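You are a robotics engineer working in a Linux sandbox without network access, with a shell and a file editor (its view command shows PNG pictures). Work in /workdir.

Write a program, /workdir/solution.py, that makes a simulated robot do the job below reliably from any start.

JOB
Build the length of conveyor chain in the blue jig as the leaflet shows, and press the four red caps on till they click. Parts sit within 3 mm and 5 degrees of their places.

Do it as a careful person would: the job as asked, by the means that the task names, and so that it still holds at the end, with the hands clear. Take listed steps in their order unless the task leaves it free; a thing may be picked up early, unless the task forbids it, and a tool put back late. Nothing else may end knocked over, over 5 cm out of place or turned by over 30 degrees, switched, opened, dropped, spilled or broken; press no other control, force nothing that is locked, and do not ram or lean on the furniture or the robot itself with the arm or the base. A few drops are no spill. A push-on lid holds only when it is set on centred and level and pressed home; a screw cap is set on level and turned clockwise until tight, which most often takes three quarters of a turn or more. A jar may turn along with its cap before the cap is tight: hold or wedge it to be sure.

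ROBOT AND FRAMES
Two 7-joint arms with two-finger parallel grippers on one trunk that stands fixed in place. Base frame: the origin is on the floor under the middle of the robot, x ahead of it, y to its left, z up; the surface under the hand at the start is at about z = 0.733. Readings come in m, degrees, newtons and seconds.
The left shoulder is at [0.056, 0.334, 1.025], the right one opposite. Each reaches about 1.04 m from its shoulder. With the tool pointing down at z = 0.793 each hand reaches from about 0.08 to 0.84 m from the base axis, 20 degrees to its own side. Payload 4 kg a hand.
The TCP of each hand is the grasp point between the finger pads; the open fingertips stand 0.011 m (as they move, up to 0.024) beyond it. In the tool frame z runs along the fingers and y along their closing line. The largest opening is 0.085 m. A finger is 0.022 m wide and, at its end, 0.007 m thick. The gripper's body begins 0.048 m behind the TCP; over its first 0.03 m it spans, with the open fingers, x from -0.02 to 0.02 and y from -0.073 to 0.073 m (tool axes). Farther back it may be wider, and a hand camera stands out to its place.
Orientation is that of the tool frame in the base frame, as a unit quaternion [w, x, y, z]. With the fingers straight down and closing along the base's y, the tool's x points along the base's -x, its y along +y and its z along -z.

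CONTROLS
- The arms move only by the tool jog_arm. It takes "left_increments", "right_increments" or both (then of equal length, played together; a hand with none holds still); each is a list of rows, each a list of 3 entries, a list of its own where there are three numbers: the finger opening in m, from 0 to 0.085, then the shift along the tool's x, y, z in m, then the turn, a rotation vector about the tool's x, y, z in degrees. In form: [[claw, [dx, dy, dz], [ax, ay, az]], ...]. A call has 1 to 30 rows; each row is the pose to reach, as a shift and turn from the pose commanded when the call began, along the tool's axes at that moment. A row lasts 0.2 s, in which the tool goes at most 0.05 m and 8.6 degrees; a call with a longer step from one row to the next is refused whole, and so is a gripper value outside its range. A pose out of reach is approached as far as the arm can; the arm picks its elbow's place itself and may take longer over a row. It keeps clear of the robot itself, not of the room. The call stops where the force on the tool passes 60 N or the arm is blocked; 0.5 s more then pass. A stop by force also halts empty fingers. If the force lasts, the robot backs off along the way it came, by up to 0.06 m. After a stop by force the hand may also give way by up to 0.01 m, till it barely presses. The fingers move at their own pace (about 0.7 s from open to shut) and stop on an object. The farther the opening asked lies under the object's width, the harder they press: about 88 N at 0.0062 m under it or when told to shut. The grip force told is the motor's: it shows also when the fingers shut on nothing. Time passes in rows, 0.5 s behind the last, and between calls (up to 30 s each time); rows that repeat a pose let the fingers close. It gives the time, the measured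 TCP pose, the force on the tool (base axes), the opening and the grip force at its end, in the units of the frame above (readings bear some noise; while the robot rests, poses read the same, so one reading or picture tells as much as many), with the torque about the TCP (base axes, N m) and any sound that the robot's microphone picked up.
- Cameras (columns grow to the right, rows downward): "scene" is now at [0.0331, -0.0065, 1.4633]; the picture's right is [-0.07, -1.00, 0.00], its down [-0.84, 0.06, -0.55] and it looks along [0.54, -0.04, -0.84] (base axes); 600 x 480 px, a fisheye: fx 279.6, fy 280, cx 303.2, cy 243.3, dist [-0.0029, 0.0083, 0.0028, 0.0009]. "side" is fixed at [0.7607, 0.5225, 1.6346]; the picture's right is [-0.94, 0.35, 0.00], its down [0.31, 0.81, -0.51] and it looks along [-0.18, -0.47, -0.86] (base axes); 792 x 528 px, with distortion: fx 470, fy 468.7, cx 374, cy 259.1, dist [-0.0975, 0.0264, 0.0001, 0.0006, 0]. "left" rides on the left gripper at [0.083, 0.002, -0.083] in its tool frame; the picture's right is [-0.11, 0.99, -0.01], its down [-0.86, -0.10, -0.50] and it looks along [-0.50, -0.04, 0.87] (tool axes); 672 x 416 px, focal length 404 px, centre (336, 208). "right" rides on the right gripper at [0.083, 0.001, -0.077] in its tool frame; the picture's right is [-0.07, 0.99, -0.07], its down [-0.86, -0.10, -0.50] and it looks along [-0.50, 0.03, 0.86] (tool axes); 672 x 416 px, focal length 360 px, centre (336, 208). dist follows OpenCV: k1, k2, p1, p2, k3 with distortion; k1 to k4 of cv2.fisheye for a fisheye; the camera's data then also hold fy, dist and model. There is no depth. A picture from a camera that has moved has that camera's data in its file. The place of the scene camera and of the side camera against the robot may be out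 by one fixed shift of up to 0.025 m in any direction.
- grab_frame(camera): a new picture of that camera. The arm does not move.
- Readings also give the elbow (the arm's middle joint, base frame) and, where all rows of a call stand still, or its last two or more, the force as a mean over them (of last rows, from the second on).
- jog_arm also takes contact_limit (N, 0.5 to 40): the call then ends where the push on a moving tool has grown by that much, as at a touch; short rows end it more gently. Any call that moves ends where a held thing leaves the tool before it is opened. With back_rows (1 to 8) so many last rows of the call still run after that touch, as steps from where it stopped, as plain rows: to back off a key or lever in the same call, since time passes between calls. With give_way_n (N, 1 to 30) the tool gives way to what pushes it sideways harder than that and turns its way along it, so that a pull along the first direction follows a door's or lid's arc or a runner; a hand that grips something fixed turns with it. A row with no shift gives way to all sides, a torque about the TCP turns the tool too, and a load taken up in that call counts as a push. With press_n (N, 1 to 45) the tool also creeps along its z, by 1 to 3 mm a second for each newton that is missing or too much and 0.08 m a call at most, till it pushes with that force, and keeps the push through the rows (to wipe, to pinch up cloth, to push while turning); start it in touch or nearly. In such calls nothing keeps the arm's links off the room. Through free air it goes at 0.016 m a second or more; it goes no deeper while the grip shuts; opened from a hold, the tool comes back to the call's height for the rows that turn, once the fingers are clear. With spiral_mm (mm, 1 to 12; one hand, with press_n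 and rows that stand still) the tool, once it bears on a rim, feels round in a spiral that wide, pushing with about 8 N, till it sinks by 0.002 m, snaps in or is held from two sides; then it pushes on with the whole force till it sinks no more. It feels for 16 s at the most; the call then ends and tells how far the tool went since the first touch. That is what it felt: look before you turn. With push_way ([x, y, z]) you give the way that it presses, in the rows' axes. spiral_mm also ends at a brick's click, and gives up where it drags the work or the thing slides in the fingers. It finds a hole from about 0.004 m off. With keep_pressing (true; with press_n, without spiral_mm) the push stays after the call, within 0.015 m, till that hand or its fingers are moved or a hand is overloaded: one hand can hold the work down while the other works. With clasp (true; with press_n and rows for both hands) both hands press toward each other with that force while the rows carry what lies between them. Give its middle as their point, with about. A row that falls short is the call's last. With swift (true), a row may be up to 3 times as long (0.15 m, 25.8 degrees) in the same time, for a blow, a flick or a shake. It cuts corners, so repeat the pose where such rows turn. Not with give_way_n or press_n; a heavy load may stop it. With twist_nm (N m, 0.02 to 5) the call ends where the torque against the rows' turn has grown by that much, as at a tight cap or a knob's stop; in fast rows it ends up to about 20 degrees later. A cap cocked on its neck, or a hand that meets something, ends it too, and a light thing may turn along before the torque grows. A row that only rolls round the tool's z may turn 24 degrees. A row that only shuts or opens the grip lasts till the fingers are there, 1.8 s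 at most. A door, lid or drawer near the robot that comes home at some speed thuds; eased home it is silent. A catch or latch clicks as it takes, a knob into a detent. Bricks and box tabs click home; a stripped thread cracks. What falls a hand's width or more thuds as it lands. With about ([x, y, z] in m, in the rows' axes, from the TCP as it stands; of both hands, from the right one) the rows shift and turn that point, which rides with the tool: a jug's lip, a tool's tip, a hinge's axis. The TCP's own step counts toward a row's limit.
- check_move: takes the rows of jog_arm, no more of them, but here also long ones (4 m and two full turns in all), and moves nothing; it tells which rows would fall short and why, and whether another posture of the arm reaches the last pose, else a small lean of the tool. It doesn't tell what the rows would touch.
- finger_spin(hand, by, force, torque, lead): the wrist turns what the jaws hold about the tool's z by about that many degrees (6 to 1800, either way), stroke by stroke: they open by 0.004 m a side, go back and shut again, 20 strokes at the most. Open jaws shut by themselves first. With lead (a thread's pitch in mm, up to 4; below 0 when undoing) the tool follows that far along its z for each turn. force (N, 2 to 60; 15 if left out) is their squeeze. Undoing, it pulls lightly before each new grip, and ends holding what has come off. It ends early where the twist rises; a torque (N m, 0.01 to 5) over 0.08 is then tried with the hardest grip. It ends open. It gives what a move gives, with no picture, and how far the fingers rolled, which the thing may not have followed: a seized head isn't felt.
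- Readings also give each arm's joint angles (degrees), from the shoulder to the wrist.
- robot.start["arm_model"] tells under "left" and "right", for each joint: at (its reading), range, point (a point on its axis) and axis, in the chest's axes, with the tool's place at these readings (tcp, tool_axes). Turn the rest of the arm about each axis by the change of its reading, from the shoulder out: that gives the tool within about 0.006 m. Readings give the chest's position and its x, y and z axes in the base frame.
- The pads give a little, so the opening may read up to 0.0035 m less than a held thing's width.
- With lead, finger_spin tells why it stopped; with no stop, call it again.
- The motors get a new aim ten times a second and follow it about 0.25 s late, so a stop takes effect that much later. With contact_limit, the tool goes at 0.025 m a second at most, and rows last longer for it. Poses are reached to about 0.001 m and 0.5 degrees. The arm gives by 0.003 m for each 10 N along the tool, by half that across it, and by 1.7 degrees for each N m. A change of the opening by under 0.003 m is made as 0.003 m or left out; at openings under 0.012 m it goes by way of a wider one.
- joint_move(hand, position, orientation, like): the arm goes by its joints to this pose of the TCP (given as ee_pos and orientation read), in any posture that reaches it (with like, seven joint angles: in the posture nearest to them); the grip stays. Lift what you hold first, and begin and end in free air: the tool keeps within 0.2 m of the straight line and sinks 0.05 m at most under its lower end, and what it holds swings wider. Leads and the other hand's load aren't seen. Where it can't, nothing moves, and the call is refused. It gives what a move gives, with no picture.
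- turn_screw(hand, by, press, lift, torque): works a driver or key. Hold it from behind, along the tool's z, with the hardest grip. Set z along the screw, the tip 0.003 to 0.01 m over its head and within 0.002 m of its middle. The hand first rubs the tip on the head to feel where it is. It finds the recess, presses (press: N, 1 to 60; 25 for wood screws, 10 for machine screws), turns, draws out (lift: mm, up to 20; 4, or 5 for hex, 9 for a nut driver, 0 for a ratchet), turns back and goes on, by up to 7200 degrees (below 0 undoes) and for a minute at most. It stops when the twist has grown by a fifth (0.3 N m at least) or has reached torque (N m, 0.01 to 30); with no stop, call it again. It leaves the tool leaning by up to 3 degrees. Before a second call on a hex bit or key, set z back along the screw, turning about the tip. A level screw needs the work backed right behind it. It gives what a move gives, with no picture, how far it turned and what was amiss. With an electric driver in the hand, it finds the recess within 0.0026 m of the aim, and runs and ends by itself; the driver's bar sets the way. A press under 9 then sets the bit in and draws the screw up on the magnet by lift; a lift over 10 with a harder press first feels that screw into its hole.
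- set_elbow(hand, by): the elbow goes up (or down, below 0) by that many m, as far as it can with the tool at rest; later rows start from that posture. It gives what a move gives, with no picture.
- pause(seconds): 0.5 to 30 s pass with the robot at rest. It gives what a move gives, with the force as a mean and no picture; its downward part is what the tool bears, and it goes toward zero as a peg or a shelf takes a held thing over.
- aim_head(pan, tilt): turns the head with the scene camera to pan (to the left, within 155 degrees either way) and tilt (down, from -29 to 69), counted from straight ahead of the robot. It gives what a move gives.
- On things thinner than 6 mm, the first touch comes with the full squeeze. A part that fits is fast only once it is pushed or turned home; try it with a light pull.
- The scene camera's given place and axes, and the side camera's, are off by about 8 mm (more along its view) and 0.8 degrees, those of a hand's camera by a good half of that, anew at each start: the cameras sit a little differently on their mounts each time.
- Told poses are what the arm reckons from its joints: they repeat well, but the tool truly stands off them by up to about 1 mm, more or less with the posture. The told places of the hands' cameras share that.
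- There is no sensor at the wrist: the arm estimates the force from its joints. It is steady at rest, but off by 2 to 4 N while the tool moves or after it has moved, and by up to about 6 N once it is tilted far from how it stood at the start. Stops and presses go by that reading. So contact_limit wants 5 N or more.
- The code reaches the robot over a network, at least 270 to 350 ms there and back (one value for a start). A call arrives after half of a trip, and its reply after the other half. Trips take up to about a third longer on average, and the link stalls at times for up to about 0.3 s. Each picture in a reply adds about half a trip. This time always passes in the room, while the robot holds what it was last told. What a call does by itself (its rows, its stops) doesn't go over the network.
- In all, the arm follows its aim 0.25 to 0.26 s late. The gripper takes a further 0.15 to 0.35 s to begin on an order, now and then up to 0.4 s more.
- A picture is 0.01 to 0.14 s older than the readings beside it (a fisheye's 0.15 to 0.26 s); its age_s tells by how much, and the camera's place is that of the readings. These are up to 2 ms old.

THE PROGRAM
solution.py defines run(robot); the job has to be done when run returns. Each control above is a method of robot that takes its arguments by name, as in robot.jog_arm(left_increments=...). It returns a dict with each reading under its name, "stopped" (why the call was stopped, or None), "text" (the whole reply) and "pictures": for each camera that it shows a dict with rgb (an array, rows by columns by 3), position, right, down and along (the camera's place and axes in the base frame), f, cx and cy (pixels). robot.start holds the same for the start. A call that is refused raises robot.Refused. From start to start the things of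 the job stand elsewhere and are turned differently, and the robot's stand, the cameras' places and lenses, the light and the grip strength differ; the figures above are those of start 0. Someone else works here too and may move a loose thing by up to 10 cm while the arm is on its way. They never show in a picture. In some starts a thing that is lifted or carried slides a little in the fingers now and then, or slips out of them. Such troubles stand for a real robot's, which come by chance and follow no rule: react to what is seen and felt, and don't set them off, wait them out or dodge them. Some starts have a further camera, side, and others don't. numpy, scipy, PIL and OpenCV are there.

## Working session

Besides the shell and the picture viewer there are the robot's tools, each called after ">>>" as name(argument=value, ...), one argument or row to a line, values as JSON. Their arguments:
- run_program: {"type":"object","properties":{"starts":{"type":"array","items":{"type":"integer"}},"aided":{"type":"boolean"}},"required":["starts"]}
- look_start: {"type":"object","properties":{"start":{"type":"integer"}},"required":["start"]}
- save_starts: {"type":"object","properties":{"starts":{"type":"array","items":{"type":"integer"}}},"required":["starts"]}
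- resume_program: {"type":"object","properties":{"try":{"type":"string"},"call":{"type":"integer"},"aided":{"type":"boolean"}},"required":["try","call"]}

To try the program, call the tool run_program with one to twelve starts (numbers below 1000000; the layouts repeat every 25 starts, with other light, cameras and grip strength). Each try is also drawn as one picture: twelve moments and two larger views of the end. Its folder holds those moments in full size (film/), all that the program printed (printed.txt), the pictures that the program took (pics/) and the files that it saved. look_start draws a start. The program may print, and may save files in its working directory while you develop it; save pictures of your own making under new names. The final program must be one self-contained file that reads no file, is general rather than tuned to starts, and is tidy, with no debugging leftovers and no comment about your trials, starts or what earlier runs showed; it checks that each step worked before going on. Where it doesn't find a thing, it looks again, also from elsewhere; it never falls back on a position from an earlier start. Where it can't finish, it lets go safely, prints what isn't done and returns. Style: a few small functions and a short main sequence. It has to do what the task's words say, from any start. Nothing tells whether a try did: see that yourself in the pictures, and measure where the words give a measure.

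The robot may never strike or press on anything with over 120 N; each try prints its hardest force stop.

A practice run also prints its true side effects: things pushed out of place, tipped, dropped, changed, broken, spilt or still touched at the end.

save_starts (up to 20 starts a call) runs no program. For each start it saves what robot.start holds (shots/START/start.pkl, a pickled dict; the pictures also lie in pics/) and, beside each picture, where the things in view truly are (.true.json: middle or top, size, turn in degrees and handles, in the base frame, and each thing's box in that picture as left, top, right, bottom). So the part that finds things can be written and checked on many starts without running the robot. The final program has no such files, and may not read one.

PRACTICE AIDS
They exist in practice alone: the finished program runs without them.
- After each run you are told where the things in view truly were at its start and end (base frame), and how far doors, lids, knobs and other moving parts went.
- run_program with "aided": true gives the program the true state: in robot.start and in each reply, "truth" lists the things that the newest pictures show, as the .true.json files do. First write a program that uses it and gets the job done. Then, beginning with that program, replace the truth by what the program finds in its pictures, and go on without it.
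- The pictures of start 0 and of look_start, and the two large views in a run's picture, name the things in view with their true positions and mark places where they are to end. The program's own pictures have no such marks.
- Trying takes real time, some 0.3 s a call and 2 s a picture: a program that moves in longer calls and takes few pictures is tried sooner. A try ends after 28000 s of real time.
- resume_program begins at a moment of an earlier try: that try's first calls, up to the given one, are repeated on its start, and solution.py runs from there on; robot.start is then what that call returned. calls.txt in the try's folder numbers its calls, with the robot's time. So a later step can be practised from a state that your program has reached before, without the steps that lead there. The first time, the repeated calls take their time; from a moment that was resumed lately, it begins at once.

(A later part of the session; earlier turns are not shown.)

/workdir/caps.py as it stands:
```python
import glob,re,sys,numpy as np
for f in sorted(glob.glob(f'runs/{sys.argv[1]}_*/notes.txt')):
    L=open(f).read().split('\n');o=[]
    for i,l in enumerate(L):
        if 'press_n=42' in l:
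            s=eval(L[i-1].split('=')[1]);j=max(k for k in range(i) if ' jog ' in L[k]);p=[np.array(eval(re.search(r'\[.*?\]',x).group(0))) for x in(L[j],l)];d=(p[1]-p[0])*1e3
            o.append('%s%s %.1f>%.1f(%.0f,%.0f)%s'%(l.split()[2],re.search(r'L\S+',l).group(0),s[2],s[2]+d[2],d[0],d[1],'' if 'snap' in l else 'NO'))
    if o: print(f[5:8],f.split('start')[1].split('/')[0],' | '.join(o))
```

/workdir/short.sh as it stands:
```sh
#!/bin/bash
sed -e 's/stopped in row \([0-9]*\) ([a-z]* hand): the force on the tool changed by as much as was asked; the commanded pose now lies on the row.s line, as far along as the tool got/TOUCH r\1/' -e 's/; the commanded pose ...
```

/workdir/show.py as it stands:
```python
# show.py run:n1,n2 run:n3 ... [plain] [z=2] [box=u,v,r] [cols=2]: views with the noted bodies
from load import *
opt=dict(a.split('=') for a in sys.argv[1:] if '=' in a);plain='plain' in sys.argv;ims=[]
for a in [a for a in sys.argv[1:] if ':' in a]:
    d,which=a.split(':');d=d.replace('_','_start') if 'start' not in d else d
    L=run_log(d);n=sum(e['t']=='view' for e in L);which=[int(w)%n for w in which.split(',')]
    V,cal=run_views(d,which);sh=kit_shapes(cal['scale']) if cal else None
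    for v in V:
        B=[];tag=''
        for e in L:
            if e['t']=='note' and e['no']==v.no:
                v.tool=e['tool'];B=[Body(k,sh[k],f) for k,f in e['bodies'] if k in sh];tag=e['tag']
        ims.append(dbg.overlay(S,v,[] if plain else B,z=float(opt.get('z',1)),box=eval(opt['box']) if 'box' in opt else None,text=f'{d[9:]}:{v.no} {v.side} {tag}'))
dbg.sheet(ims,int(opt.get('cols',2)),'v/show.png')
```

>>> run_program(
  starts=[200,201,202,203,205,206,207,209,218,219,223,224],
)

```text
start 200: the program ran to its end; ended at 1225 s after 483 calls; force stops 0; side effects: none; picture: runs/019_start200/film.png
truly, at the start (base frame, m): pin link middle [0.659, 0.066, 0.755], turned -178.0 degrees; pin link middle [0.484, 0.171, 0.755], turned -118.0 degrees; bush link middle [0.42, 0.002, 0.745], turned -77.0 degrees; bush link middle [0.621, 0.264, 0.745], turned 86.0 degrees; bush link middle [0.721, 0.412, 0.745], turned 120.0 degrees; chain roller middle [0.432, 0.317, 0.741], turned 61.0 degrees; chain roller middle [0.719, 0.012, 0.741], turned 110.0 degrees; chain roller middle [0.636, 0.012, 0.741], turned 17.0 degrees; chain roller middle [0.504, -0.108, 0.741], turned 62.0 degrees; chain roller middle [0.678, 0.158, 0.741], turned -160.0 degrees; chain roller middle [0.406, -0.152, 0.741], turned 20.0 degrees; inner plate middle [0.544, -0.278, 0.752], turned -68.0 degrees; inner plate middle [0.599, -0.279, 0.752], turned 81.0 degrees; inner plate middle [0.714, -0.281, 0.752], turned 107.0 degrees; outer plate middle [0.649, -0.283, 0.752], turned -92.0 degrees; outer plate middle [0.765, -0.284, 0.752], turned -84.0 degrees
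truly, at the end (base frame, m): pin link middle [0.571, 0.087, 0.77], turned -85.0 degrees; pin link middle [0.58, -0.011, 0.77], turned -85.0 degrees; bush link middle [0.566, 0.135, 0.766], turned -84.0 degrees; bush link middle [0.575, 0.038, 0.766], turned 95.0 degrees; bush link middle [0.584, -0.059, 0.766], turned 95.0 degrees; chain roller middle [0.583, -0.035, 0.766], turned 6.0 degrees; chain roller middle [0.563, 0.159, 0.766], turned 41.0 degrees; chain roller middle [0.569, 0.111, 0.766], turned 54.0 degrees; chain roller middle [0.578, 0.013, 0.766], turned 127.0 degrees; chain roller middle [0.573, 0.063, 0.766], turned -80.0 degrees; chain roller middle [0.587, -0.083, 0.766], turned -5.0 degrees; inner plate middle [0.566, 0.135, 0.776], turned 96.0 degrees; inner plate middle [0.584, -0.058, 0.776], turned 95.0 degrees; inner plate middle [0.575, 0.038, 0.776], turned 96.0 degrees; outer plate middle [0.571, 0.087, 0.781], turned 96.0 degrees; outer plate middle [0.58, -0.01, 0.781], turned -85.0 degrees
Trying again: the fingers missed the roller.
The chain is built and its caps clicked.
real 1345 cpu 85

start 201: the program ran to its end; ended at 1210 s after 486 calls; force stops 0; side effects: none; picture: runs/019_start201/film.png
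truly, at the start (base frame, m): pin link middle [0.578, 0.193, 0.749], turned 175.0 degrees; pin link middle [0.665, 0.178, 0.749], turned 125.0 degrees; bush link middle [0.536, 0.055, 0.738], turned -118.0 degrees; bush link middle [0.693, 0.272, 0.738], turned 136.0 degrees; bush link middle [0.851, 0.297, 0.738], turned -81.0 degrees; chain roller middle [0.451, -0.105, 0.733], turned 107.0 degrees; chain roller middle [0.71, -0.165, 0.733], turned -100.0 degrees; chain roller middle [0.69, 0.052, 0.733], turned 99.0 degrees; chain roller middle [0.716, -0.097, 0.733], turned -64.0 degrees; chain roller middle [0.949, -0.317, 0.733], turned -126.0 degrees; chain roller middle [0.759, -0.044, 0.733], turned 111.0 degrees; inner plate middle [0.486, -0.393, 0.743], turned 95.0 degrees; inner plate middle [0.554, -0.391, 0.743], turned -98.0 degrees; inner plate middle [0.747, -0.392, 0.743], turned 84.0 degrees; outer plate middle [0.678, -0.389, 0.743], turned 84.0 degrees; outer plate middle [0.616, -0.399, 0.743], turned -87.0 degrees
truly, at the end (base frame, m): pin link middle [0.623, -0.132, 0.765], turned 89.0 degrees; pin link middle [0.625, -0.027, 0.765], turned 89.0 degrees; bush link middle [0.624, -0.08, 0.76], turned -91.0 degrees; bush link middle [0.626, 0.026, 0.76], turned 89.0 degrees; bush link middle [0.622, -0.185, 0.76], turned -92.0 degrees; chain roller middle [0.625, -0.053, 0.76], turned 45.0 degrees; chain roller middle [0.623, -0.159, 0.76], turned -160.0 degrees; chain roller middle [0.627, 0.0, 0.76], turned 143.0 degrees; chain roller middle [0.627, 0.053, 0.76], turned -71.0 degrees; chain roller middle [0.621, -0.211, 0.76], turned -82.0 degrees; chain roller middle [0.624, -0.106, 0.76], turned 19.0 degrees; inner plate middle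 [0.625, -0.079, 0.771], turned 89.0 degrees; inner plate middle [0.626, 0.027, 0.771], turned 89.0 degrees; inner plate middle [0.622, -0.185, 0.771], turned 89.0 degrees; outer plate middle [0.623, -0.132, 0.776], turned 89.0 degrees; outer plate middle [0.626, -0.027, 0.776], turned -91.0 degrees
Trying again: the fingers missed the roller.
The chain is built and its caps clicked.
real 1388 cpu 70

start 202: the program ran to its end; ended at 1218 s after 482 calls; force stops 0; side effects: none; picture: runs/019_start202/film.png
truly, at the start (base frame, m): pin link middle [0.378, 0.065, 0.753], turned -141.0 degrees; pin link middle [0.519, 0.187, 0.753], turned -135.0 degrees; bush link middle [0.725, 0.008, 0.743], turned 14.0 degrees; bush link middle [0.696, 0.092, 0.743], turned 151.0 degrees; bush link middle [0.711, 0.261, 0.743], turned -74.0 degrees; chain roller middle [0.448, -0.029, 0.739], turned -123.0 degrees; chain roller middle [0.416, -0.091, 0.739], turned -79.0 degrees; chain roller middle [0.772, 0.155, 0.739], turned 24.0 degrees; chain roller middle [0.745, -0.05, 0.739], turned 118.0 degrees; chain roller middle [0.701, 0.168, 0.739], turned 114.0 degrees; chain roller middle [0.536, -0.081, 0.739], turned 105.0 degrees; inner plate middle [0.488, -0.268, 0.748], turned -117.0 degrees; inner plate middle [0.719, -0.305, 0.748], turned -104.0 degrees; inner plate middle [0.605, -0.289, 0.748], turned 103.0 degrees; outer plate middle [0.66, -0.305, 0.748], turned 92.0 degrees; outer plate middle [0.546, -0.284, 0.748], turned -110.0 degrees
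truly, at the end (base frame, m): pin link middle [0.61, -0.101, 0.768], turned -86.0 degrees; pin link middle [0.604, -0.004, 0.768], turned -86.0 degrees; bush link middle [0.613, -0.148, 0.763], turned 93.0 degrees; bush link middle [0.607, -0.052, 0.763], turned 93.0 degrees; bush link middle [0.601, 0.044, 0.763], turned -86.0 degrees; chain roller middle [0.606, -0.029, 0.763], turned -179.0 degrees; chain roller middle [0.612, -0.125, 0.763], turned -150.0 degrees; chain roller middle [0.608, -0.076, 0.763], turned -77.0 degrees; chain roller middle [0.615, -0.173, 0.763], turned 31.0 degrees; chain roller middle [0.6, 0.068, 0.763], turned 73.0 degrees; chain roller middle [0.603, 0.02, 0.763], turned 168.0 degrees; inner plate middle [0.613, -0.148, 0.773], turned -87.0 degrees; inner plate middle [0.602, 0.044, 0.773], turned -86.0 degrees; inner plate middle [0.607, -0.052, 0.773], turned 93.0 degrees; outer plate middle [0.61, -0.1, 0.778], turned 93.0 degrees; outer plate middle [0.604, -0.004, 0.778], turned -86.0 degrees
Trying again: the fingers met something on their way to the pin link.
Trying again: the pin link is no longer where it was.
The chain is built and its caps clicked.
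real 1251 cpu 79

start 203: the program ran to its end; ended at 1141 s after 465 calls; force stops 0; side effects: none; picture: runs/019_start203/film.png
truly, at the start (base frame, m): pin link middle [0.619, 0.203, 0.752], turned 66.0 degrees; pin link middle [0.521, 0.241, 0.752], turned 23.0 degrees; bush link middle [0.343, 0.133, 0.743], turned -1.0 degrees; bush link middle [0.682, 0.344, 0.743], turned 18.0 degrees; bush link middle [0.739, 0.265, 0.743], turned 118.0 degrees; chain roller middle [0.784, 0.009, 0.739], turned 104.0 degrees; chain roller middle [0.478, -0.177, 0.739], turned 44.0 degrees; chain roller middle [0.504, 0.045, 0.739], turned -125.0 degrees; chain roller middle [0.484, 0.001, 0.739], turned 62.0 degrees; chain roller middle [0.399, -0.032, 0.739], turned 71.0 degrees; chain roller middle [0.816, -0.2, 0.739], turned -152.0 degrees; inner plate middle [0.801, -0.306, 0.747], turned 104.0 degrees; inner plate middle [0.632, -0.35, 0.747], turned 100.0 degrees; inner plate middle [0.685, -0.333, 0.747], turned 138.0 degrees; outer plate middle [0.749, -0.324, 0.747], turned 132.0 degrees; outer plate middle [0.577, -0.361, 0.747], turned 98.0 degrees
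truly, at the end (base frame, m): pin link middle [0.579, 0.006, 0.767], turned 97.0 degrees; pin link middle [0.59, -0.088, 0.767], turned 97.0 degrees; bush link middle [0.595, -0.135, 0.763], turned -84.0 degrees; bush link middle [0.574, 0.053, 0.763], turned 97.0 degrees; bush link middle [0.584, -0.041, 0.763], turned 97.0 degrees; chain roller middle [0.588, -0.064, 0.763], turned 80.0 degrees; chain roller middle [0.582, -0.017, 0.763], turned 20.0 degrees; chain roller middle [0.593, -0.111, 0.763], turned 167.0 degrees; chain roller middle [0.598, -0.158, 0.763], turned 39.0 degrees; chain roller middle [0.577, 0.03, 0.763], turned 53.0 degrees; chain roller middle [0.57, 0.076, 0.763], turned -174.0 degrees; inner plate middle [0.595, -0.134, 0.773], turned 96.0 degrees; inner plate middle [0.585, -0.041, 0.773], turned 96.0 degrees; inner plate middle [0.574, 0.053, 0.773], turned -83.0 degrees; outer plate middle [0.579, 0.006, 0.777], turned 97.0 degrees; outer plate middle [0.59, -0.088, 0.777], turned 96.0 degrees
The chain is built and its caps clicked.
real 1288 cpu 74

start 205: the program ran to its end; ended at 1204 s after 479 calls; force stops 0; side effects: none; picture: runs/019_start205/film.png
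truly, at the start (base frame, m): pin link middle [0.418, 0.164, 0.745], turned -82.0 degrees; pin link middle [0.592, 0.29, 0.745], turned 170.0 degrees; bush link middle [0.733, 0.153, 0.735], turned -90.0 degrees; bush link middle [0.749, -0.288, 0.735], turned -30.0 degrees; bush link middle [0.858, 0.265, 0.735], turned -86.0 degrees; chain roller middle [0.582, 0.143, 0.73], turned -74.0 degrees; chain roller middle [0.522, -0.095, 0.73], turned 96.0 degrees; chain roller middle [0.419, 0.077, 0.73], turned -96.0 degrees; chain roller middle [0.908, 0.166, 0.73], turned -89.0 degrees; chain roller middle [0.503, -0.022, 0.73], turned -24.0 degrees; chain roller middle [0.642, -0.249, 0.73], turned 58.0 degrees; inner plate middle [0.662, -0.407, 0.74], turned -76.0 degrees; inner plate middle [0.539, -0.376, 0.74], turned 71.0 degrees; inner plate middle [0.6, -0.392, 0.74], turned 78.0 degrees; outer plate middle [0.484, -0.365, 0.74], turned -75.0 degrees; outer plate middle [0.714, -0.414, 0.74], turned -84.0 degrees
truly, at the end (base frame, m): pin link middle [0.61, -0.052, 0.76], turned -95.0 degrees; pin link middle [0.602, -0.149, 0.76], turned 85.0 degrees; bush link middle [0.615, -0.004, 0.755], turned -95.0 degrees; bush link middle [0.606, -0.1, 0.755], turned -95.0 degrees; bush link middle [0.596, -0.197, 0.755], turned -96.0 degrees; chain roller middle [0.613, -0.028, 0.755], turned -109.0 degrees; chain roller middle [0.599, -0.172, 0.755], turned 29.0 degrees; chain roller middle [0.608, -0.076, 0.755], turned -166.0 degrees; chain roller middle [0.594, -0.221, 0.755], turned 160.0 degrees; chain roller middle [0.604, -0.124, 0.755], turned 47.0 degrees; chain roller middle [0.617, 0.02, 0.755], turned 52.0 degrees; inner plate middle [0.606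, -0.101, 0.765], turned -95.0 degrees; inner plate middle [0.597, -0.197, 0.765], turned 84.0 degrees; inner plate middle [0.615, -0.003, 0.765], turned 85.0 degrees; outer plate middle [0.601, -0.149, 0.77], turned -96.0 degrees; outer plate middle [0.61, -0.052, 0.77], turned -95.0 degrees
The chain is built and its caps clicked.
real 1401 cpu 70

start 206: the program ran to its end; ended at 1228 s after 481 calls; force stops 0; side effects: none; picture: runs/019_start206/film.png
truly, at the start (base frame, m): pin link middle [0.701, 0.307, 0.744], turned -2.0 degrees; pin link middle [0.816, 0.173, 0.744], turned -6.0 degrees; bush link middle [0.682, 0.177, 0.735], turned 137.0 degrees; bush link middle [0.378, 0.067, 0.735], turned -27.0 degrees; bush link middle [0.676, -0.137, 0.735], turned -87.0 degrees; chain roller middle [0.755, -0.21, 0.73], turned -127.0 degrees; chain roller middle [0.883, 0.248, 0.73], turned -39.0 degrees; chain roller middle [0.498, -0.075, 0.73], turned 7.0 degrees; chain roller middle [0.447, -0.131, 0.73], turned -127.0 degrees; chain roller middle [0.645, -0.256, 0.73], turned 158.0 degrees; chain roller middle [0.727, -0.023, 0.73], turned -102.0 degrees; inner plate middle [0.507, -0.318, 0.739], turned 67.0 degrees; inner plate middle [0.662, -0.406, 0.739], turned -118.0 degrees; inner plate middle [0.56, -0.349, 0.739], turned -114.0 degrees; outer plate middle [0.717, -0.445, 0.739], turned -152.0 degrees; outer plate middle [0.606, -0.376, 0.739], turned 35.0 degrees
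truly, at the end (base frame, m): pin link middle [0.626, 0.005, 0.76], turned 83.0 degrees; pin link middle [0.614, -0.093, 0.76], turned -97.0 degrees; bush link middle [0.62, -0.044, 0.755], turned 83.0 degrees; bush link middle [0.608, -0.142, 0.755], turned -97.0 degrees; bush link middle [0.632, 0.054, 0.755], turned -96.0 degrees; chain roller middle [0.617, -0.068, 0.755], turned -74.0 degrees; chain roller middle [0.623, -0.019, 0.755], turned -135.0 degrees; chain roller middle [0.629, 0.029, 0.755], turned 60.0 degrees; chain roller middle [0.605, -0.167, 0.755], turned -59.0 degrees; chain roller middle [0.611, -0.118, 0.755], turned 91.0 degrees; chain roller middle [0.634, 0.078, 0.755], turned -168.0 degrees; inner plate middle [0.632, 0.054, 0.766], turned 84.0 degrees; inner plate middle [0.62, -0.044, 0.766], turned -97.0 degrees; inner plate middle [0.608, -0.142, 0.766], turned -97.0 degrees; outer plate middle [0.614, -0.093, 0.771], turned -97.0 degrees; outer plate middle [0.626, 0.005, 0.771], turned 83.0 degrees
Trying again: the fingers missed the pin link.
The chain is built and its caps clicked.
real 1462 cpu 76

start 207: the program ran to its end; ended at 1363 s after 531 calls; force stops 0; side effects: none; picture: runs/019_start207/film.png
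truly, at the start (base frame, m): pin link middle [0.507, 0.254, 0.761], turned 179.0 degrees; pin link middle [0.581, 0.365, 0.761], turned 173.0 degrees; bush link middle [0.674, 0.248, 0.751], turned -149.0 degrees; bush link middle [0.686, 0.403, 0.751], turned -113.0 degrees; bush link middle [0.576, 0.268, 0.751], turned -73.0 degrees; chain roller middle [0.704, 0.197, 0.746], turned -35.0 degrees; chain roller middle [0.835, 0.273, 0.746], turned 62.0 degrees; chain roller middle [0.574, -0.032, 0.746], turned -116.0 degrees; chain roller middle [0.736, 0.109, 0.746], turned -43.0 degrees; chain roller middle [0.57, -0.13, 0.746], turned 13.0 degrees; chain roller middle [0.831, -0.065, 0.746], turned 93.0 degrees; inner plate middle [0.614, -0.253, 0.756], turned 94.0 degrees; inner plate middle [0.669, -0.256, 0.756], turned 91.0 degrees; inner plate middle [0.724, -0.25, 0.756], turned -108.0 degrees; outer plate middle [0.78, -0.257, 0.756], turned 102.0 degrees; outer plate middle [0.838, -0.253, 0.756], turned 93.0 degrees
truly, at the end (base frame, m): pin link middle [0.676, -0.016, 0.777], turned 103.0 degrees; pin link middle [0.654, 0.084, 0.777], turned -77.0 degrees; bush link middle [0.687, -0.067, 0.772], turned -78.0 degrees; bush link middle [0.665, 0.034, 0.772], turned -78.0 degrees; bush link middle [0.643, 0.134, 0.772], turned -77.0 degrees; chain roller middle [0.637, 0.159, 0.773], turned -22.0 degrees; chain roller middle [0.683, -0.042, 0.773], turned 13.0 degrees; chain roller middle [0.649, 0.109, 0.773], turned -133.0 degrees; chain roller middle [0.66, 0.059, 0.773], turned -91.0 degrees; chain roller middle [0.671, 0.008, 0.773], turned -4.0 degrees; chain roller middle [0.693, -0.092, 0.773], turned 15.0 degrees; inner plate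 middle [0.643, 0.135, 0.783], turned 102.0 degrees; inner plate middle [0.687, -0.066, 0.783], turned 102.0 degrees; inner plate middle [0.665, 0.034, 0.783], turned -77.0 degrees; outer plate middle [0.654, 0.084, 0.788], turned 102.0 degrees; outer plate middle [0.676, -0.016, 0.788], turned 103.0 degrees
Trying again: the pin link slipped out of the fingers.
Trying again: the outer plate slipped out of the fingers.
Trying again: the cap slipped out of the fingers.
The chain is built and its caps clicked.
real 1416 cpu 114

start 209: the program ran to its end; ended at 1193 s after 480 calls; force stops 0; side effects: none; picture: runs/019_start209/film.png
truly, at the start (base frame, m): pin link middle [0.595, 0.184, 0.755], turned -40.0 degrees; pin link middle [0.462, -0.107, 0.755], turned 54.0 degrees; bush link middle [0.568, 0.289, 0.744], turned -177.0 degrees; bush link middle [0.88, 0.17, 0.744], turned -121.0 degrees; bush link middle [0.797, -0.037, 0.744], turned 112.0 degrees; chain roller middle [0.775, 0.038, 0.739], turned 81.0 degrees; chain roller middle [0.79, -0.124, 0.739], turned -94.0 degrees; chain roller middle [0.715, -0.119, 0.739], turned -104.0 degrees; chain roller middle [0.683, 0.047, 0.739], turned -75.0 degrees; chain roller middle [0.672, -0.077, 0.739], turned 164.0 degrees; chain roller middle [0.749, 0.234, 0.739], turned -170.0 degrees; inner plate middle [0.695, -0.379, 0.747], turned -69.0 degrees; inner plate middle [0.513, -0.403, 0.747], turned 86.0 degrees; inner plate middle [0.579, -0.391, 0.747], turned -72.0 degrees; outer plate middle [0.453, -0.411, 0.747], turned 97.0 degrees; outer plate middle [0.639, -0.387, 0.747], turned -91.0 degrees
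truly, at the end (base frame, m): pin link middle [0.605, -0.043, 0.772], turned -98.0 degrees; pin link middle [0.59, -0.151, 0.772], turned 82.0 degrees; bush link middle [0.597, -0.097, 0.767], turned -98.0 degrees; bush link middle [0.612, 0.011, 0.767], turned -98.0 degrees; bush link middle [0.582, -0.205, 0.767], turned 82.0 degrees; chain roller middle [0.586, -0.178, 0.767], turned 11.0 degrees; chain roller middle [0.593, -0.124, 0.767], turned -27.0 degrees; chain roller middle [0.616, 0.039, 0.767], turned -97.0 degrees; chain roller middle [0.601, -0.069, 0.767], turned -143.0 degrees; chain roller middle [0.609, -0.016, 0.767], turned -143.0 degrees; chain roller middle [0.578, -0.232, 0.767], turned -104.0 degrees; inner plate middle [0.597, -0.096, 0.778], turned -98.0 degrees; inner plate middle [0.582, -0.205, 0.778], turned 82.0 degrees; inner plate middle [0.613, 0.012, 0.778], turned 82.0 degrees; outer plate middle [0.59, -0.151, 0.784], turned 82.0 degrees; outer plate middle [0.605, -0.043, 0.784], turned -98.0 degrees
Trying again: the fingers missed the pin link.
The chain is built and its caps clicked.
real 1297 cpu 68

start 218: the program ran to its end; ended at 1178 s after 486 calls; force stops 0; side effects: none; picture: runs/019_start218/film.png
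truly, at the start (base frame, m): pin link middle [0.901, 0.412, 0.756], turned 36.0 degrees; pin link middle [0.376, 0.344, 0.756], turned 88.0 degrees; bush link middle [0.565, 0.285, 0.747], turned -26.0 degrees; bush link middle [0.704, 0.391, 0.747], turned -50.0 degrees; bush link middle [0.779, 0.337, 0.747], turned -90.0 degrees; chain roller middle [0.471, 0.186, 0.743], turned -88.0 degrees; chain roller middle [0.739, 0.426, 0.743], turned 136.0 degrees; chain roller middle [0.55, 0.161, 0.743], turned -62.0 degrees; chain roller middle [0.645, 0.315, 0.743], turned 32.0 degrees; chain roller middle [0.818, -0.085, 0.743], turned 70.0 degrees; chain roller middle [0.804, 0.013, 0.743], turned -144.0 degrees; inner plate middle [0.544, -0.158, 0.754], turned -97.0 degrees; inner plate middle [0.711, -0.228, 0.754], turned 56.0 degrees; inner plate middle [0.655, -0.205, 0.754], turned 48.0 degrees; outer plate middle [0.605, -0.181, 0.754], turned 64.0 degrees; outer plate middle [0.758, -0.255, 0.754], turned 43.0 degrees
truly, at the end (base frame, m): pin link middle [0.672, 0.01, 0.771], turned 102.0 degrees; pin link middle [0.652, 0.102, 0.771], turned 102.0 degrees; bush link middle [0.681, -0.036, 0.766], turned -79.0 degrees; bush link middle [0.643, 0.148, 0.766], turned -77.0 degrees; bush link middle [0.662, 0.056, 0.766], turned -78.0 degrees; chain roller middle [0.677, -0.014, 0.767], turned -108.0 degrees; chain roller middle [0.638, 0.171, 0.767], turned 74.0 degrees; chain roller middle [0.667, 0.033, 0.767], turned -95.0 degrees; chain roller middle [0.658, 0.078, 0.767], turned 14.0 degrees; chain roller middle [0.686, -0.059, 0.767], turned -10.0 degrees; chain roller middle [0.648, 0.125, 0.767], turned 139.0 degrees; inner plate middle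 [0.643, 0.148, 0.776], turned -78.0 degrees; inner plate middle [0.681, -0.036, 0.776], turned 102.0 degrees; inner plate middle [0.662, 0.056, 0.776], turned 102.0 degrees; outer plate middle [0.672, 0.01, 0.781], turned 102.0 degrees; outer plate middle [0.653, 0.102, 0.781], turned 102.0 degrees
Trying again: the fingers missed the pin link.
The chain is built and its caps clicked.
real 1160 cpu 69

start 219: the program ran to its end; ended at 1240 s after 487 calls; force stops 0; side effects: none; picture: runs/019_start219/film.png
truly, at the start (base frame, m): pin link middle [0.472, 0.318, 0.75], turned 79.0 degrees; pin link middle [0.589, 0.379, 0.75], turned -102.0 degrees; bush link middle [0.686, 0.394, 0.74], turned 143.0 degrees; bush link middle [0.714, 0.108, 0.74], turned 138.0 degrees; bush link middle [0.69, 0.299, 0.74], turned -135.0 degrees; chain roller middle [0.776, 0.38, 0.735], turned 66.0 degrees; chain roller middle [0.458, 0.103, 0.735], turned 145.0 degrees; chain roller middle [0.838, 0.147, 0.735], turned -122.0 degrees; chain roller middle [0.69, -0.009, 0.735], turned 111.0 degrees; chain roller middle [0.715, 0.178, 0.735], turned -31.0 degrees; chain roller middle [0.526, 0.147, 0.735], turned 165.0 degrees; inner plate middle [0.753, -0.275, 0.744], turned 80.0 degrees; inner plate middle [0.63, -0.249, 0.744], turned 77.0 degrees; inner plate middle [0.689, -0.262, 0.744], turned 79.0 degrees; outer plate middle [0.562, -0.236, 0.744], turned 81.0 degrees; outer plate middle [0.812, -0.289, 0.744], turned 72.0 degrees
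truly, at the end (base frame, m): pin link middle [0.627, 0.028, 0.766], turned 95.0 degrees; pin link middle [0.618, 0.13, 0.766], turned -85.0 degrees; bush link middle [0.632, -0.023, 0.761], turned 94.0 degrees; bush link middle [0.623, 0.079, 0.761], turned 95.0 degrees; bush link middle [0.614, 0.181, 0.761], turned -84.0 degrees; chain roller middle [0.621, 0.104, 0.761], turned 12.0 degrees; chain roller middle [0.63, 0.002, 0.761], turned 89.0 degrees; chain roller middle [0.633, -0.049, 0.761], turned 138.0 degrees; chain roller middle [0.616, 0.155, 0.761], turned 176.0 degrees; chain roller middle [0.612, 0.206, 0.761], turned -26.0 degrees; chain roller middle [0.625, 0.053, 0.761], turned -129.0 degrees; inner plate middle [0.632, -0.023, 0.772], turned 94.0 degrees; inner plate middle [0.614, 0.181, 0.772], turned -84.0 degrees; inner plate middle [0.623, 0.079, 0.772], turned -85.0 degrees; outer plate middle [0.618, 0.13, 0.777], turned -85.0 degrees; outer plate middle [0.627, 0.028, 0.777], turned 94.0 degrees
Trying again: the fingers missed the bush link.
The chain is built and its caps clicked.
real 1306 cpu 74

start 223: the program ran to its end; ended at 1204 s after 466 calls; force stops 0; side effects: none; picture: runs/019_start223/film.png
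truly, at the start (base frame, m): pin link middle [0.416, -0.02, 0.751], turned 101.0 degrees; pin link middle [0.708, 0.122, 0.751], turned -140.0 degrees; bush link middle [0.901, 0.183, 0.742], turned -54.0 degrees; bush link middle [0.5, 0.056, 0.742], turned 85.0 degrees; bush link middle [0.548, 0.213, 0.742], turned 117.0 degrees; chain roller middle [0.706, 0.008, 0.738], turned 138.0 degrees; chain roller middle [0.786, 0.167, 0.738], turned -93.0 degrees; chain roller middle [0.509, -0.038, 0.738], turned 69.0 degrees; chain roller middle [0.404, -0.174, 0.738], turned 18.0 degrees; chain roller middle [0.774, -0.056, 0.738], turned 89.0 degrees; chain roller middle [0.682, -0.186, 0.738], turned -120.0 degrees; inner plate middle [0.486, -0.32, 0.749], turned 88.0 degrees; inner plate middle [0.735, -0.373, 0.749], turned 84.0 degrees; inner plate middle [0.676, -0.363, 0.749], turned 85.0 degrees; outer plate middle [0.613, -0.348, 0.749], turned 83.0 degrees; outer plate middle [0.546, -0.334, 0.749], turned 81.0 degrees
truly, at the end (base frame, m): pin link middle [0.605, -0.026, 0.766], turned 81.0 degrees; pin link middle [0.59, -0.119, 0.766], turned -99.0 degrees; bush link middle [0.582, -0.165, 0.761], turned -100.0 degrees; bush link middle [0.598, -0.073, 0.761], turned 80.0 degrees; bush link middle [0.613, 0.02, 0.761], turned 81.0 degrees; chain roller middle [0.593, -0.096, 0.762], turned 9.0 degrees; chain roller middle [0.617, 0.043, 0.762], turned -146.0 degrees; chain roller middle [0.609, -0.004, 0.762], turned 121.0 degrees; chain roller middle [0.578, -0.188, 0.762], turned 83.0 degrees; chain roller middle [0.602, -0.05, 0.762], turned 4.0 degrees; chain roller middle [0.586, -0.143, 0.762], turned 169.0 degrees; inner plate middle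 [0.597, -0.073, 0.771], turned 81.0 degrees; inner plate middle [0.582, -0.165, 0.771], turned 80.0 degrees; inner plate middle [0.613, 0.02, 0.771], turned 82.0 degrees; outer plate middle [0.605, -0.026, 0.776], turned 81.0 degrees; outer plate middle [0.59, -0.119, 0.776], turned 81.0 degrees
The chain is built and its caps clicked.
real 1272 cpu 72

start 224: the program ran to its end; ended at 1265 s after 496 calls; force stops 0; side effects: none; picture: runs/019_start224/film.png
truly, at the start (base frame, m): pin link middle [0.456, 0.333, 0.762], turned -133.0 degrees; pin link middle [0.416, 0.092, 0.762], turned 133.0 degrees; bush link middle [0.692, 0.082, 0.752], turned -135.0 degrees; bush link middle [0.607, 0.266, 0.752], turned -76.0 degrees; bush link middle [0.733, 0.311, 0.752], turned 80.0 degrees; chain roller middle [0.53, -0.059, 0.747], turned 10.0 degrees; chain roller middle [0.508, 0.006, 0.747], turned -134.0 degrees; chain roller middle [0.707, 0.147, 0.747], turned -156.0 degrees; chain roller middle [0.497, -0.196, 0.747], turned 91.0 degrees; chain roller middle [0.512, -0.403, 0.747], turned -60.0 degrees; chain roller middle [0.684, -0.089, 0.747], turned -172.0 degrees; inner plate middle [0.679, -0.305, 0.756], turned 96.0 degrees; inner plate middle [0.619, -0.304, 0.756], turned 92.0 degrees; inner plate middle [0.794, -0.326, 0.756], turned -91.0 degrees; outer plate middle [0.737, -0.32, 0.756], turned -102.0 degrees; outer plate middle [0.558, -0.293, 0.756], turned -72.0 degrees
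truly, at the end (base frame, m): pin link middle [0.606, -0.096, 0.778], turned -88.0 degrees; pin link middle [0.605, 0.005, 0.778], turned 90.0 degrees; bush link middle [0.607, -0.146, 0.773], turned -90.0 degrees; bush link middle [0.605, 0.055, 0.773], turned -89.0 degrees; bush link middle [0.605, -0.046, 0.773], turned 91.0 degrees; chain roller middle [0.605, 0.08, 0.773], turned 16.0 degrees; chain roller middle [0.605, -0.021, 0.773], turned 167.0 degrees; chain roller middle [0.605, 0.03, 0.773], turned -96.0 degrees; chain roller middle [0.608, -0.121, 0.773], turned 31.0 degrees; chain roller middle [0.608, -0.171, 0.773], turned -1.0 degrees; chain roller middle [0.606, -0.071, 0.773], turned 106.0 degrees; inner plate middle [0.605, 0.056, 0.784], turned -89.0 degrees; inner plate middle [0.606, -0.045, 0.784], turned 91.0 degrees; inner plate middle [0.607, -0.146, 0.784], turned -89.0 degrees; outer plate middle [0.605, 0.005, 0.789], turned -90.0 degrees; outer plate middle [0.607, -0.096, 0.789], turned -89.0 degrees
Trying again: the roller slipped out of the fingers.
Trying again: the roller slipped out of the fingers.
The chain is built and its caps clicked.
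real 1329 cpu 78
```

```bash
cd /workdir && grep -c 'heard:.*snap' runs/019_*/notes.txt | tr '\n' ' '; echo; python3 story.py 019; python3 caps.py 019 | tail -14; cat last.sh; grep -h -c 'REFUSED\|out of reach\|blocked' runs/019_*/notes.txt | tr '\n' ' '; python3 show.py $(for s in 200 201 202 203 205 206 207 209 218 219 223 224; do echo 019_$s:-1; done) plain z=0.7 cols=3
```

```text
runs/019_start200/notes.txt:4 runs/019_start201/notes.txt:4 runs/019_start202/notes.txt:4 runs/019_start203/notes.txt:4 runs/019_start205/notes.txt:4 runs/019_start206/notes.txt:4 runs/019_start207/notes.txt:4 runs/019_start209/notes.txt:4 runs/019_start218/notes.txt:4 runs/019_start219/notes.txt:4 runs/019_start223/notes.txt:4 runs/019_start224/notes.txt:4 
200 roller c29(0;1) !missed s1 c31(0;1) K
201 roller c29(0;1) !missed s1 c31(0;1) K
202 pin link c17(0;1) !met c18(;2) !longer c19(0;1) K
206 pin link c14(0;1) !missed s1 c16(0;2) K
207 pin link c14(0;1) !slipped s1 c16(0;1) K
207 outer plate DRAG s1 DRAG s1T c63(14;3) !slipped s1T c65(13;3) K
207 cap c77(0;1) !slipped s1 c79(0;1) K
209 pin link c17(0;1) !missed s1 c19(0;1) K
218 pin link c14(0;1) !missed s1 c16(0;1) K
219 bush link c20(0;0) !missed s1 c22(0;0) K
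224 roller c29(0;1) !slipped s1 c31(0;1) K
224 roller c46(0;1) !slipped s1 c48(0;1) K
019 200 rL31 1.9>-6.1(2,0) | rL31 1.4>-6.6(1,-1) | rL31 1.9>-6.6(2,0) | lL10 1.8>-6.1(1,-1)
019 201 rL11 2.5>-5.5(2,0) | rL31 0.3>-6.0(2,0)NO | rL0 1.4>-5.3(2,0) | rL32 1.5>-5.4(1,-1)
019 202 rL10 1.9>0.7(0,1) | rL21 2.0>0.5(0,1) | rL31 1.4>-6.2(2,0) | lL21 1.4>0.3(0,-1)
019 203 rL10 1.3>-0.1(1,0) | rL21 1.7>-5.8(1,0) | rL10 1.5>-5.9(1,1) | rL0 1.5>-5.4(2,0)
019 205 rL10 1.9>1.0(0,-0) | rL11 2.2>0.5(1,1) | rL20 1.7>0.6(0,0) | rL20 1.6>0.5(-0,-0)
019 206 rL10 2.2>1.0(0,1) | rL10 2.1>0.5(1,0) | rL32 1.5>-6.0(2,1) | rL31 1.6>-5.5(2,0)
019 207 rL20 1.9>-6.7(2,1) | rL21 1.6>-6.2(3,1) | rL21 1.8>-6.0(3,0) | rL21 2.1>0.8(2,0)
019 209 rL10 1.9>0.6(1,0) | rL10 1.5>0.6(-0,-0) | rL10 2.1>1.0(1,0) | rL40 1.9>0.4(0,-1)
019 218 rL21 1.7>0.3(2,1) | rL21 1.9>0.7(2,0) | lL10 2.0>0.6(1,-0) | lL11 1.8>-5.5(3,-0)
019 219 rL20 1.8>0.5(-0,1) | rL20 1.9>0.7(0,1) | rL31 1.9>0.5(0,1) | lL0 1.8>0.4(0,-1)
019 223 rL10 2.0>0.4(1,-0) | rL20 1.2>0.2(-0,-0) | rL11 1.7>0.4(1,-0) | rL30 1.6>0.2(0,-0)
019 224 rL10 1.4>-5.9(2,1) | rL19 1.3>-0.2(-0,0) | rL31 1.9>-5.6(1,1) | lL11 1.8>-5.3(2,-1)
#!/bin/bash
# last.sh RUN N : the last N log lines before the traceback, shortened
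sed '/^PRINT.*\(line\|"\]\)\|^Traceback/,$d' runs/$1/notes.txt | tail -${2:-8} | ./short.sh
0 0 0 0 0 0 0 0 0 0 0 0 
```

View /workdir/v/show.png

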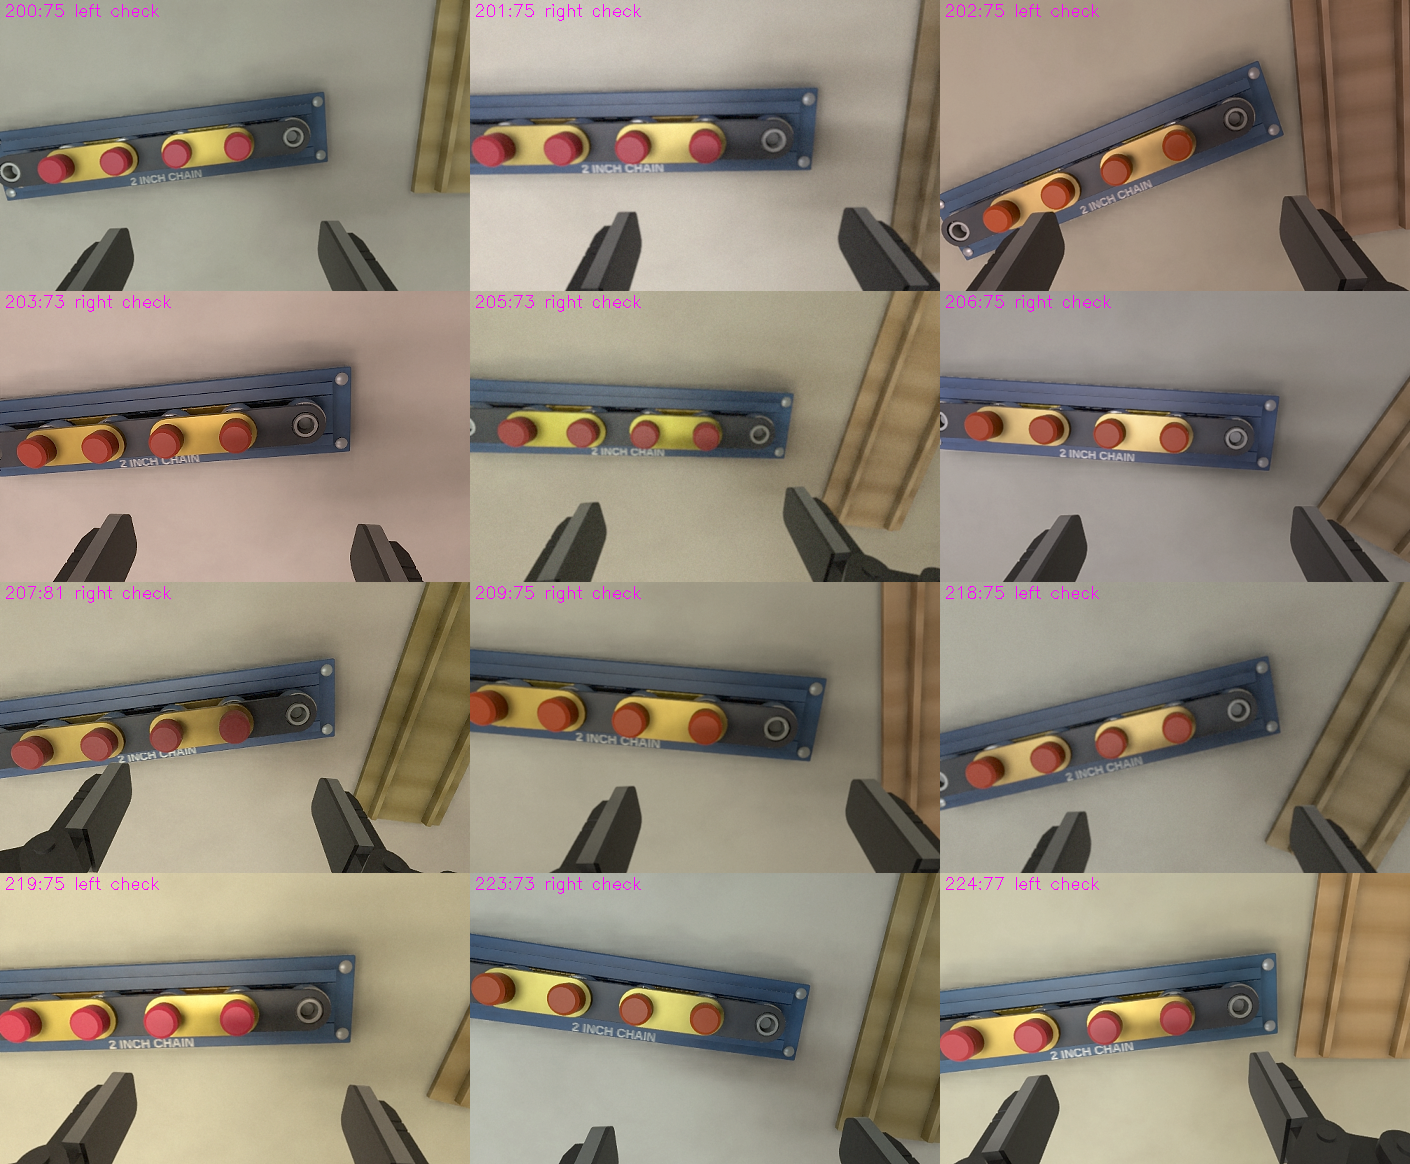

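```bash
cd /workdir && cat cases.py | head -30; cat t23.py; awk '/kind=outer plate number=-2/,/kind=cap number=3/' runs/019_start207/notes.txt | cut -c1-130 | grep -v 'joi' | head -50
```

```text
from load import *
def scene_at(d,no):
    """The scene as it was before the search that holds view no; the lost kind."""
    L=run_log(d);c=[e for e in L if e['t']=='cal'][0];i=[k for k,e in enumerate(L) if e['t']=='view' and e['no']==no][0]
    j=max(k for k in range(i) if L[k]['t']=='state');s=L[j];sc=Scene(c['jig'],c['scale']);kind=s['k']['kind']
    sc.loose=[Body(k,sc.shapes[k],f) for k,f in [e for e in L if e['t']=='state'][0]['loose']];sc.place_rack()
    sc.loose=[Body(k,sc.shapes[k],f) for k,f in s['loose']];sc.built=[Body(k,sc.shapes[k],f) for k,f in s['built']]
    sc.tall+=[Body(k,leaflet_shape(h[0]/.22),f) for k,f,h in s['fixed'] if k=='leaflet']
    for e in L[j:i]:
        if e['t']=='note' and e['tag']=='close' and e['bodies']:
            b=Body(kind,sc.shapes[kind],e['bodies'][0][1]);sc.loose=[p for p in sc.loose if p.kind!=kind or norm(p.middle-b.middle)>.012]
    for p in sc.loose: sc.sightings[p]=Sighting(5,.3,False)
    return sc,kind
if __name__=='__main__':
    C=[]
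    for f in sorted(glob.glob('runs/01[2-9]_*/log.pkl')):
        d=f.split('/')[1];N=[e for e in run_log(d) if e['t']=='note'];G=[]
        for a,e in zip(N,N[1:]):
            if e['tag']=='search':
                if a['tag']!='search': G.append([])
                if G and e['no'] not in G[-1]: G[-1].append(e['no'])
        C+=[(d,g[:3]) for g in G if d not in('016_start25','016_start48','013_start3')]
    pickle.dump(C,open('cases.pkl','wb'));print(len(C),sum(len(g) for _,g in C));print(*[d.replace('start','')+':'+','.join(map(str,g)) for d,g in C])
from cases import *
from t16 import Fake
S.note=lambda *a,**k:None
for a in sys.argv[1:]:
    d,no=a.split(':');d=d.replace('_','_start');no=int(no)
    sc,kind=scene_at(d,no);(v,),_=run_views(d,[no]);old=list(sc.loose);sc.notice(v,kind)
    if sc.lacks(kind): sc.notice(v,kind,True)
    p=[p for p in sc.of_kind(kind) if all(norm(p.middle-o.middle)>.008 for o in old)][0]
    W=Worker(Fake(3));W.scene=sc
    for arm in W.arms: arm.linkage.wall=sc.jig.frame@WALL
    n=STEPS[kind].seats[sum(b.kind==kind for b in sc.built)];out=[]
    for r in(0,3):
        t=time.time();P=Planner(W.arms,sc,kind,n,r);c=min((P.choose(arm,p) for arm in W.arms),key=lambda c:c.cost);T=p.frame@c.grip.frame
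        out.append('%.1f w%.0f L%.0f R%.0f %ds;'%(c.cost,c.grip.width*1e3,*np.degrees(np.arcsin(T[2,:2])),time.time()-t))
    t=time.time();arm,tool,sh=choose_drag(W.arms,sc,p)
    print(a,kind,*out,'drag',arm.side,(sh*1e3).round(),'own',(sh@p.frame[:3,:3]*1e3).round(),round(time.time()-t))
===== kind=outer plate number=-2
drag shift=[-24.35, 31.73, 0.0]
  372 jog r 959.5 [0.8341, -0.2727, 0.8584] H-45 L39 R-12 g0.0 F [-0.3, 0.1, -0.2]
  373 jog r 962.5 [0.8337, -0.2726, 0.8041] H-45 L39 R-12 g0.0 F [0.8, 0.3, 1.2] contact_limit=10
  374 jog r 968.1 [0.8341, -0.2726, 0.7831] H-45 L39 R-12 g0.0 F [-0.5, -1.9, 1.8] contact_limit=6 stopped in row 22 (right hand):
  375 jog r 972.0 [0.8122, -0.242, 0.7827] H-45 L39 R-12 g0.0 F [0.9, -3.3, 9.5] press_n=10
  377 jog r 975.6 [0.8124, -0.2417, 0.8592] H-45 L40 R-12 g0.0 F [0.6, 0.0, 0.6]
  378 jog r 977.7 [0.8121, -0.2419, 0.8582] H-45 L40 R-12 g85.3 F [1.2, 0.1, 0.5]
search v61 sup 0.96 263 lost=None lacks=False
drag shift=[-24.35, 31.73, 0.0]
  384 jog r 1003.9 [0.8084, -0.2003, 0.8584] H30 L39 R-12 g0.0 F [-0.4, -0.2, -0.4]
  385 jog r 1006.9 [0.8082, -0.2005, 0.8041] H30 L39 R-12 g0.0 F [-1.0, -0.9, 0.6] contact_limit=10
  386 jog r 1012.2 [0.8086, -0.2004, 0.7828] H30 L39 R-12 g0.0 F [-1.1, -0.7, 5.0] contact_limit=6
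  387 jog r 1016.1 [0.7876, -0.1695, 0.7691] H30 L40 R-12 g0.0 F [2.2, -2.5, 9.0] press_n=10
  389 jog r 1019.8 [0.787, -0.1689, 0.8583] H30 L40 R-12 g0.0 F [-1.0, -1.3, -1.2]
  390 jog r 1021.7 [0.7874, -0.1696, 0.8582] H30 L40 R-12 g84.9 F [-0.9, -1.1, -1.2]
search v62 lost=None lacks=True
search v62 sup 0.94 287 lost=outer plate lacks=False
close v63 sup 0.93 274 cost=2.56 tilt=[14]
  397 jog r 1049.7 [0.7922, -0.1812, 0.8662] H94 L16 R7 g39.1 F [-0.5, -1.2, 0.1]
  398 jog r 1053.9 [0.7906, -0.1809, 0.7847] H94 L16 R7 g39.1 F [-0.3, -0.6, 1.0] contact_limit=10
  399 jog r 1057.8 [0.792, -0.1812, 0.7683] H94 L16 R7 g39.1 F [-1.0, -0.3, -0.5] contact_limit=6
  400 jog r 1059.5 [0.792, -0.1812, 0.7681] H94 L16 R7 g30.7 F [-0.9, -0.4, -0.4]
  401 jog r 1060.9 [0.7919, -0.181, 0.7821] H94 L16 R7 g30.7 F [-0.7, -1.1, -1.3]
  402 jog r 1062.6 [0.7924, -0.1811, 0.8219] H94 L16 R7 g22.9 F [1.0, 0.0, 0.7] stopped in row 4 (right hand): the held thing left
PRINT Trying again: the outer plate slipped out of the fingers.
  403 jog r 1064.2 [0.7924, -0.1811, 0.8586] H94 L16 R8 g22.9 F [-0.1, -0.5, -1.0]
  404 jog r 1066.3 [0.7923, -0.1812, 0.8579] H94 L16 R7 g85.3 F [-0.2, -0.3, -1.0]
search v64 lost=None lacks=True
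search v64 sup 0.94 289 lost=outer plate lacks=False
close v65 sup 0.91 273 cost=3.12 tilt=[13]
  411 jog r 1094.6 [0.7973, -0.183, 0.8674] H94 L17 R9 g39.1 F [0.2, -0.9, -0.5]
  412 jog r 1098.8 [0.7948, -0.1832, 0.7855] H94 L17 R9 g39.1 F [-0.6, -2.1, 0.7] contact_limit=10
  413 jog r 1102.6 [0.7973, -0.1828, 0.769] H94 L17 R9 g39.1 F [-0.1, -0.7, -1.1] contact_limit=6
  414 jog r 1104.0 [0.7972, -0.1827, 0.7688] H94 L17 R9 g30.7 F [0.2, -0.7, -1.0]
  415 jog r 1105.5 [0.7974, -0.1828, 0.7831] H94 L17 R9 g30.7 F [-0.5, -1.9, -2.7]
  416 jog r 1107.9 [0.7972, -0.1829, 0.8675] H94 L17 R9 g30.7 F [0.6, 0.4, -2.7]
held d [0.1, -0.3, 0.0] [0.4, 0.3, 0.0] v66 sup 0.82 242
seat jig [-0.1, 0.2, 0.0] [0.01, 0.0, 0.02] v66 sup 0.7 402
  420 jog r 1117.2 [0.674, -0.0215, 0.8324] H103 L30 R7 g30.7 F [-1.0, -1.5, -0.3] contact_limit=15
  421 jog r 1122.9 [0.6746, -0.0211, 0.8086] H103 L30 R6 g30.7 F [-2.7, -0.5, 2.8] contact_limit=6 stopped in row 22 (right hand):
short mm=[0.73, 0.14, -0.08]
  422 jog r 1124.3 [0.6747, -0.0211, 0.8087] H103 L30 R6 g39.7 F [-2.5, -0.4, 2.3]
  423 jog r 1126.2 [0.6735, -0.0215, 0.8592] H103 L30 R7 g39.7 F [-2.1, 0.0, -1.6]
  424 jog r 1127.9 [0.6735, -0.0212, 0.8586] H103 L30 R6 g85.3 F [-2.1, 0.1, -1.5]
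check d [-0.1, 0.1, 0.0] [0.0, 0.0, -0.5] v67 sup 0.79 236 colour=True
===== kind=cap number=3
```

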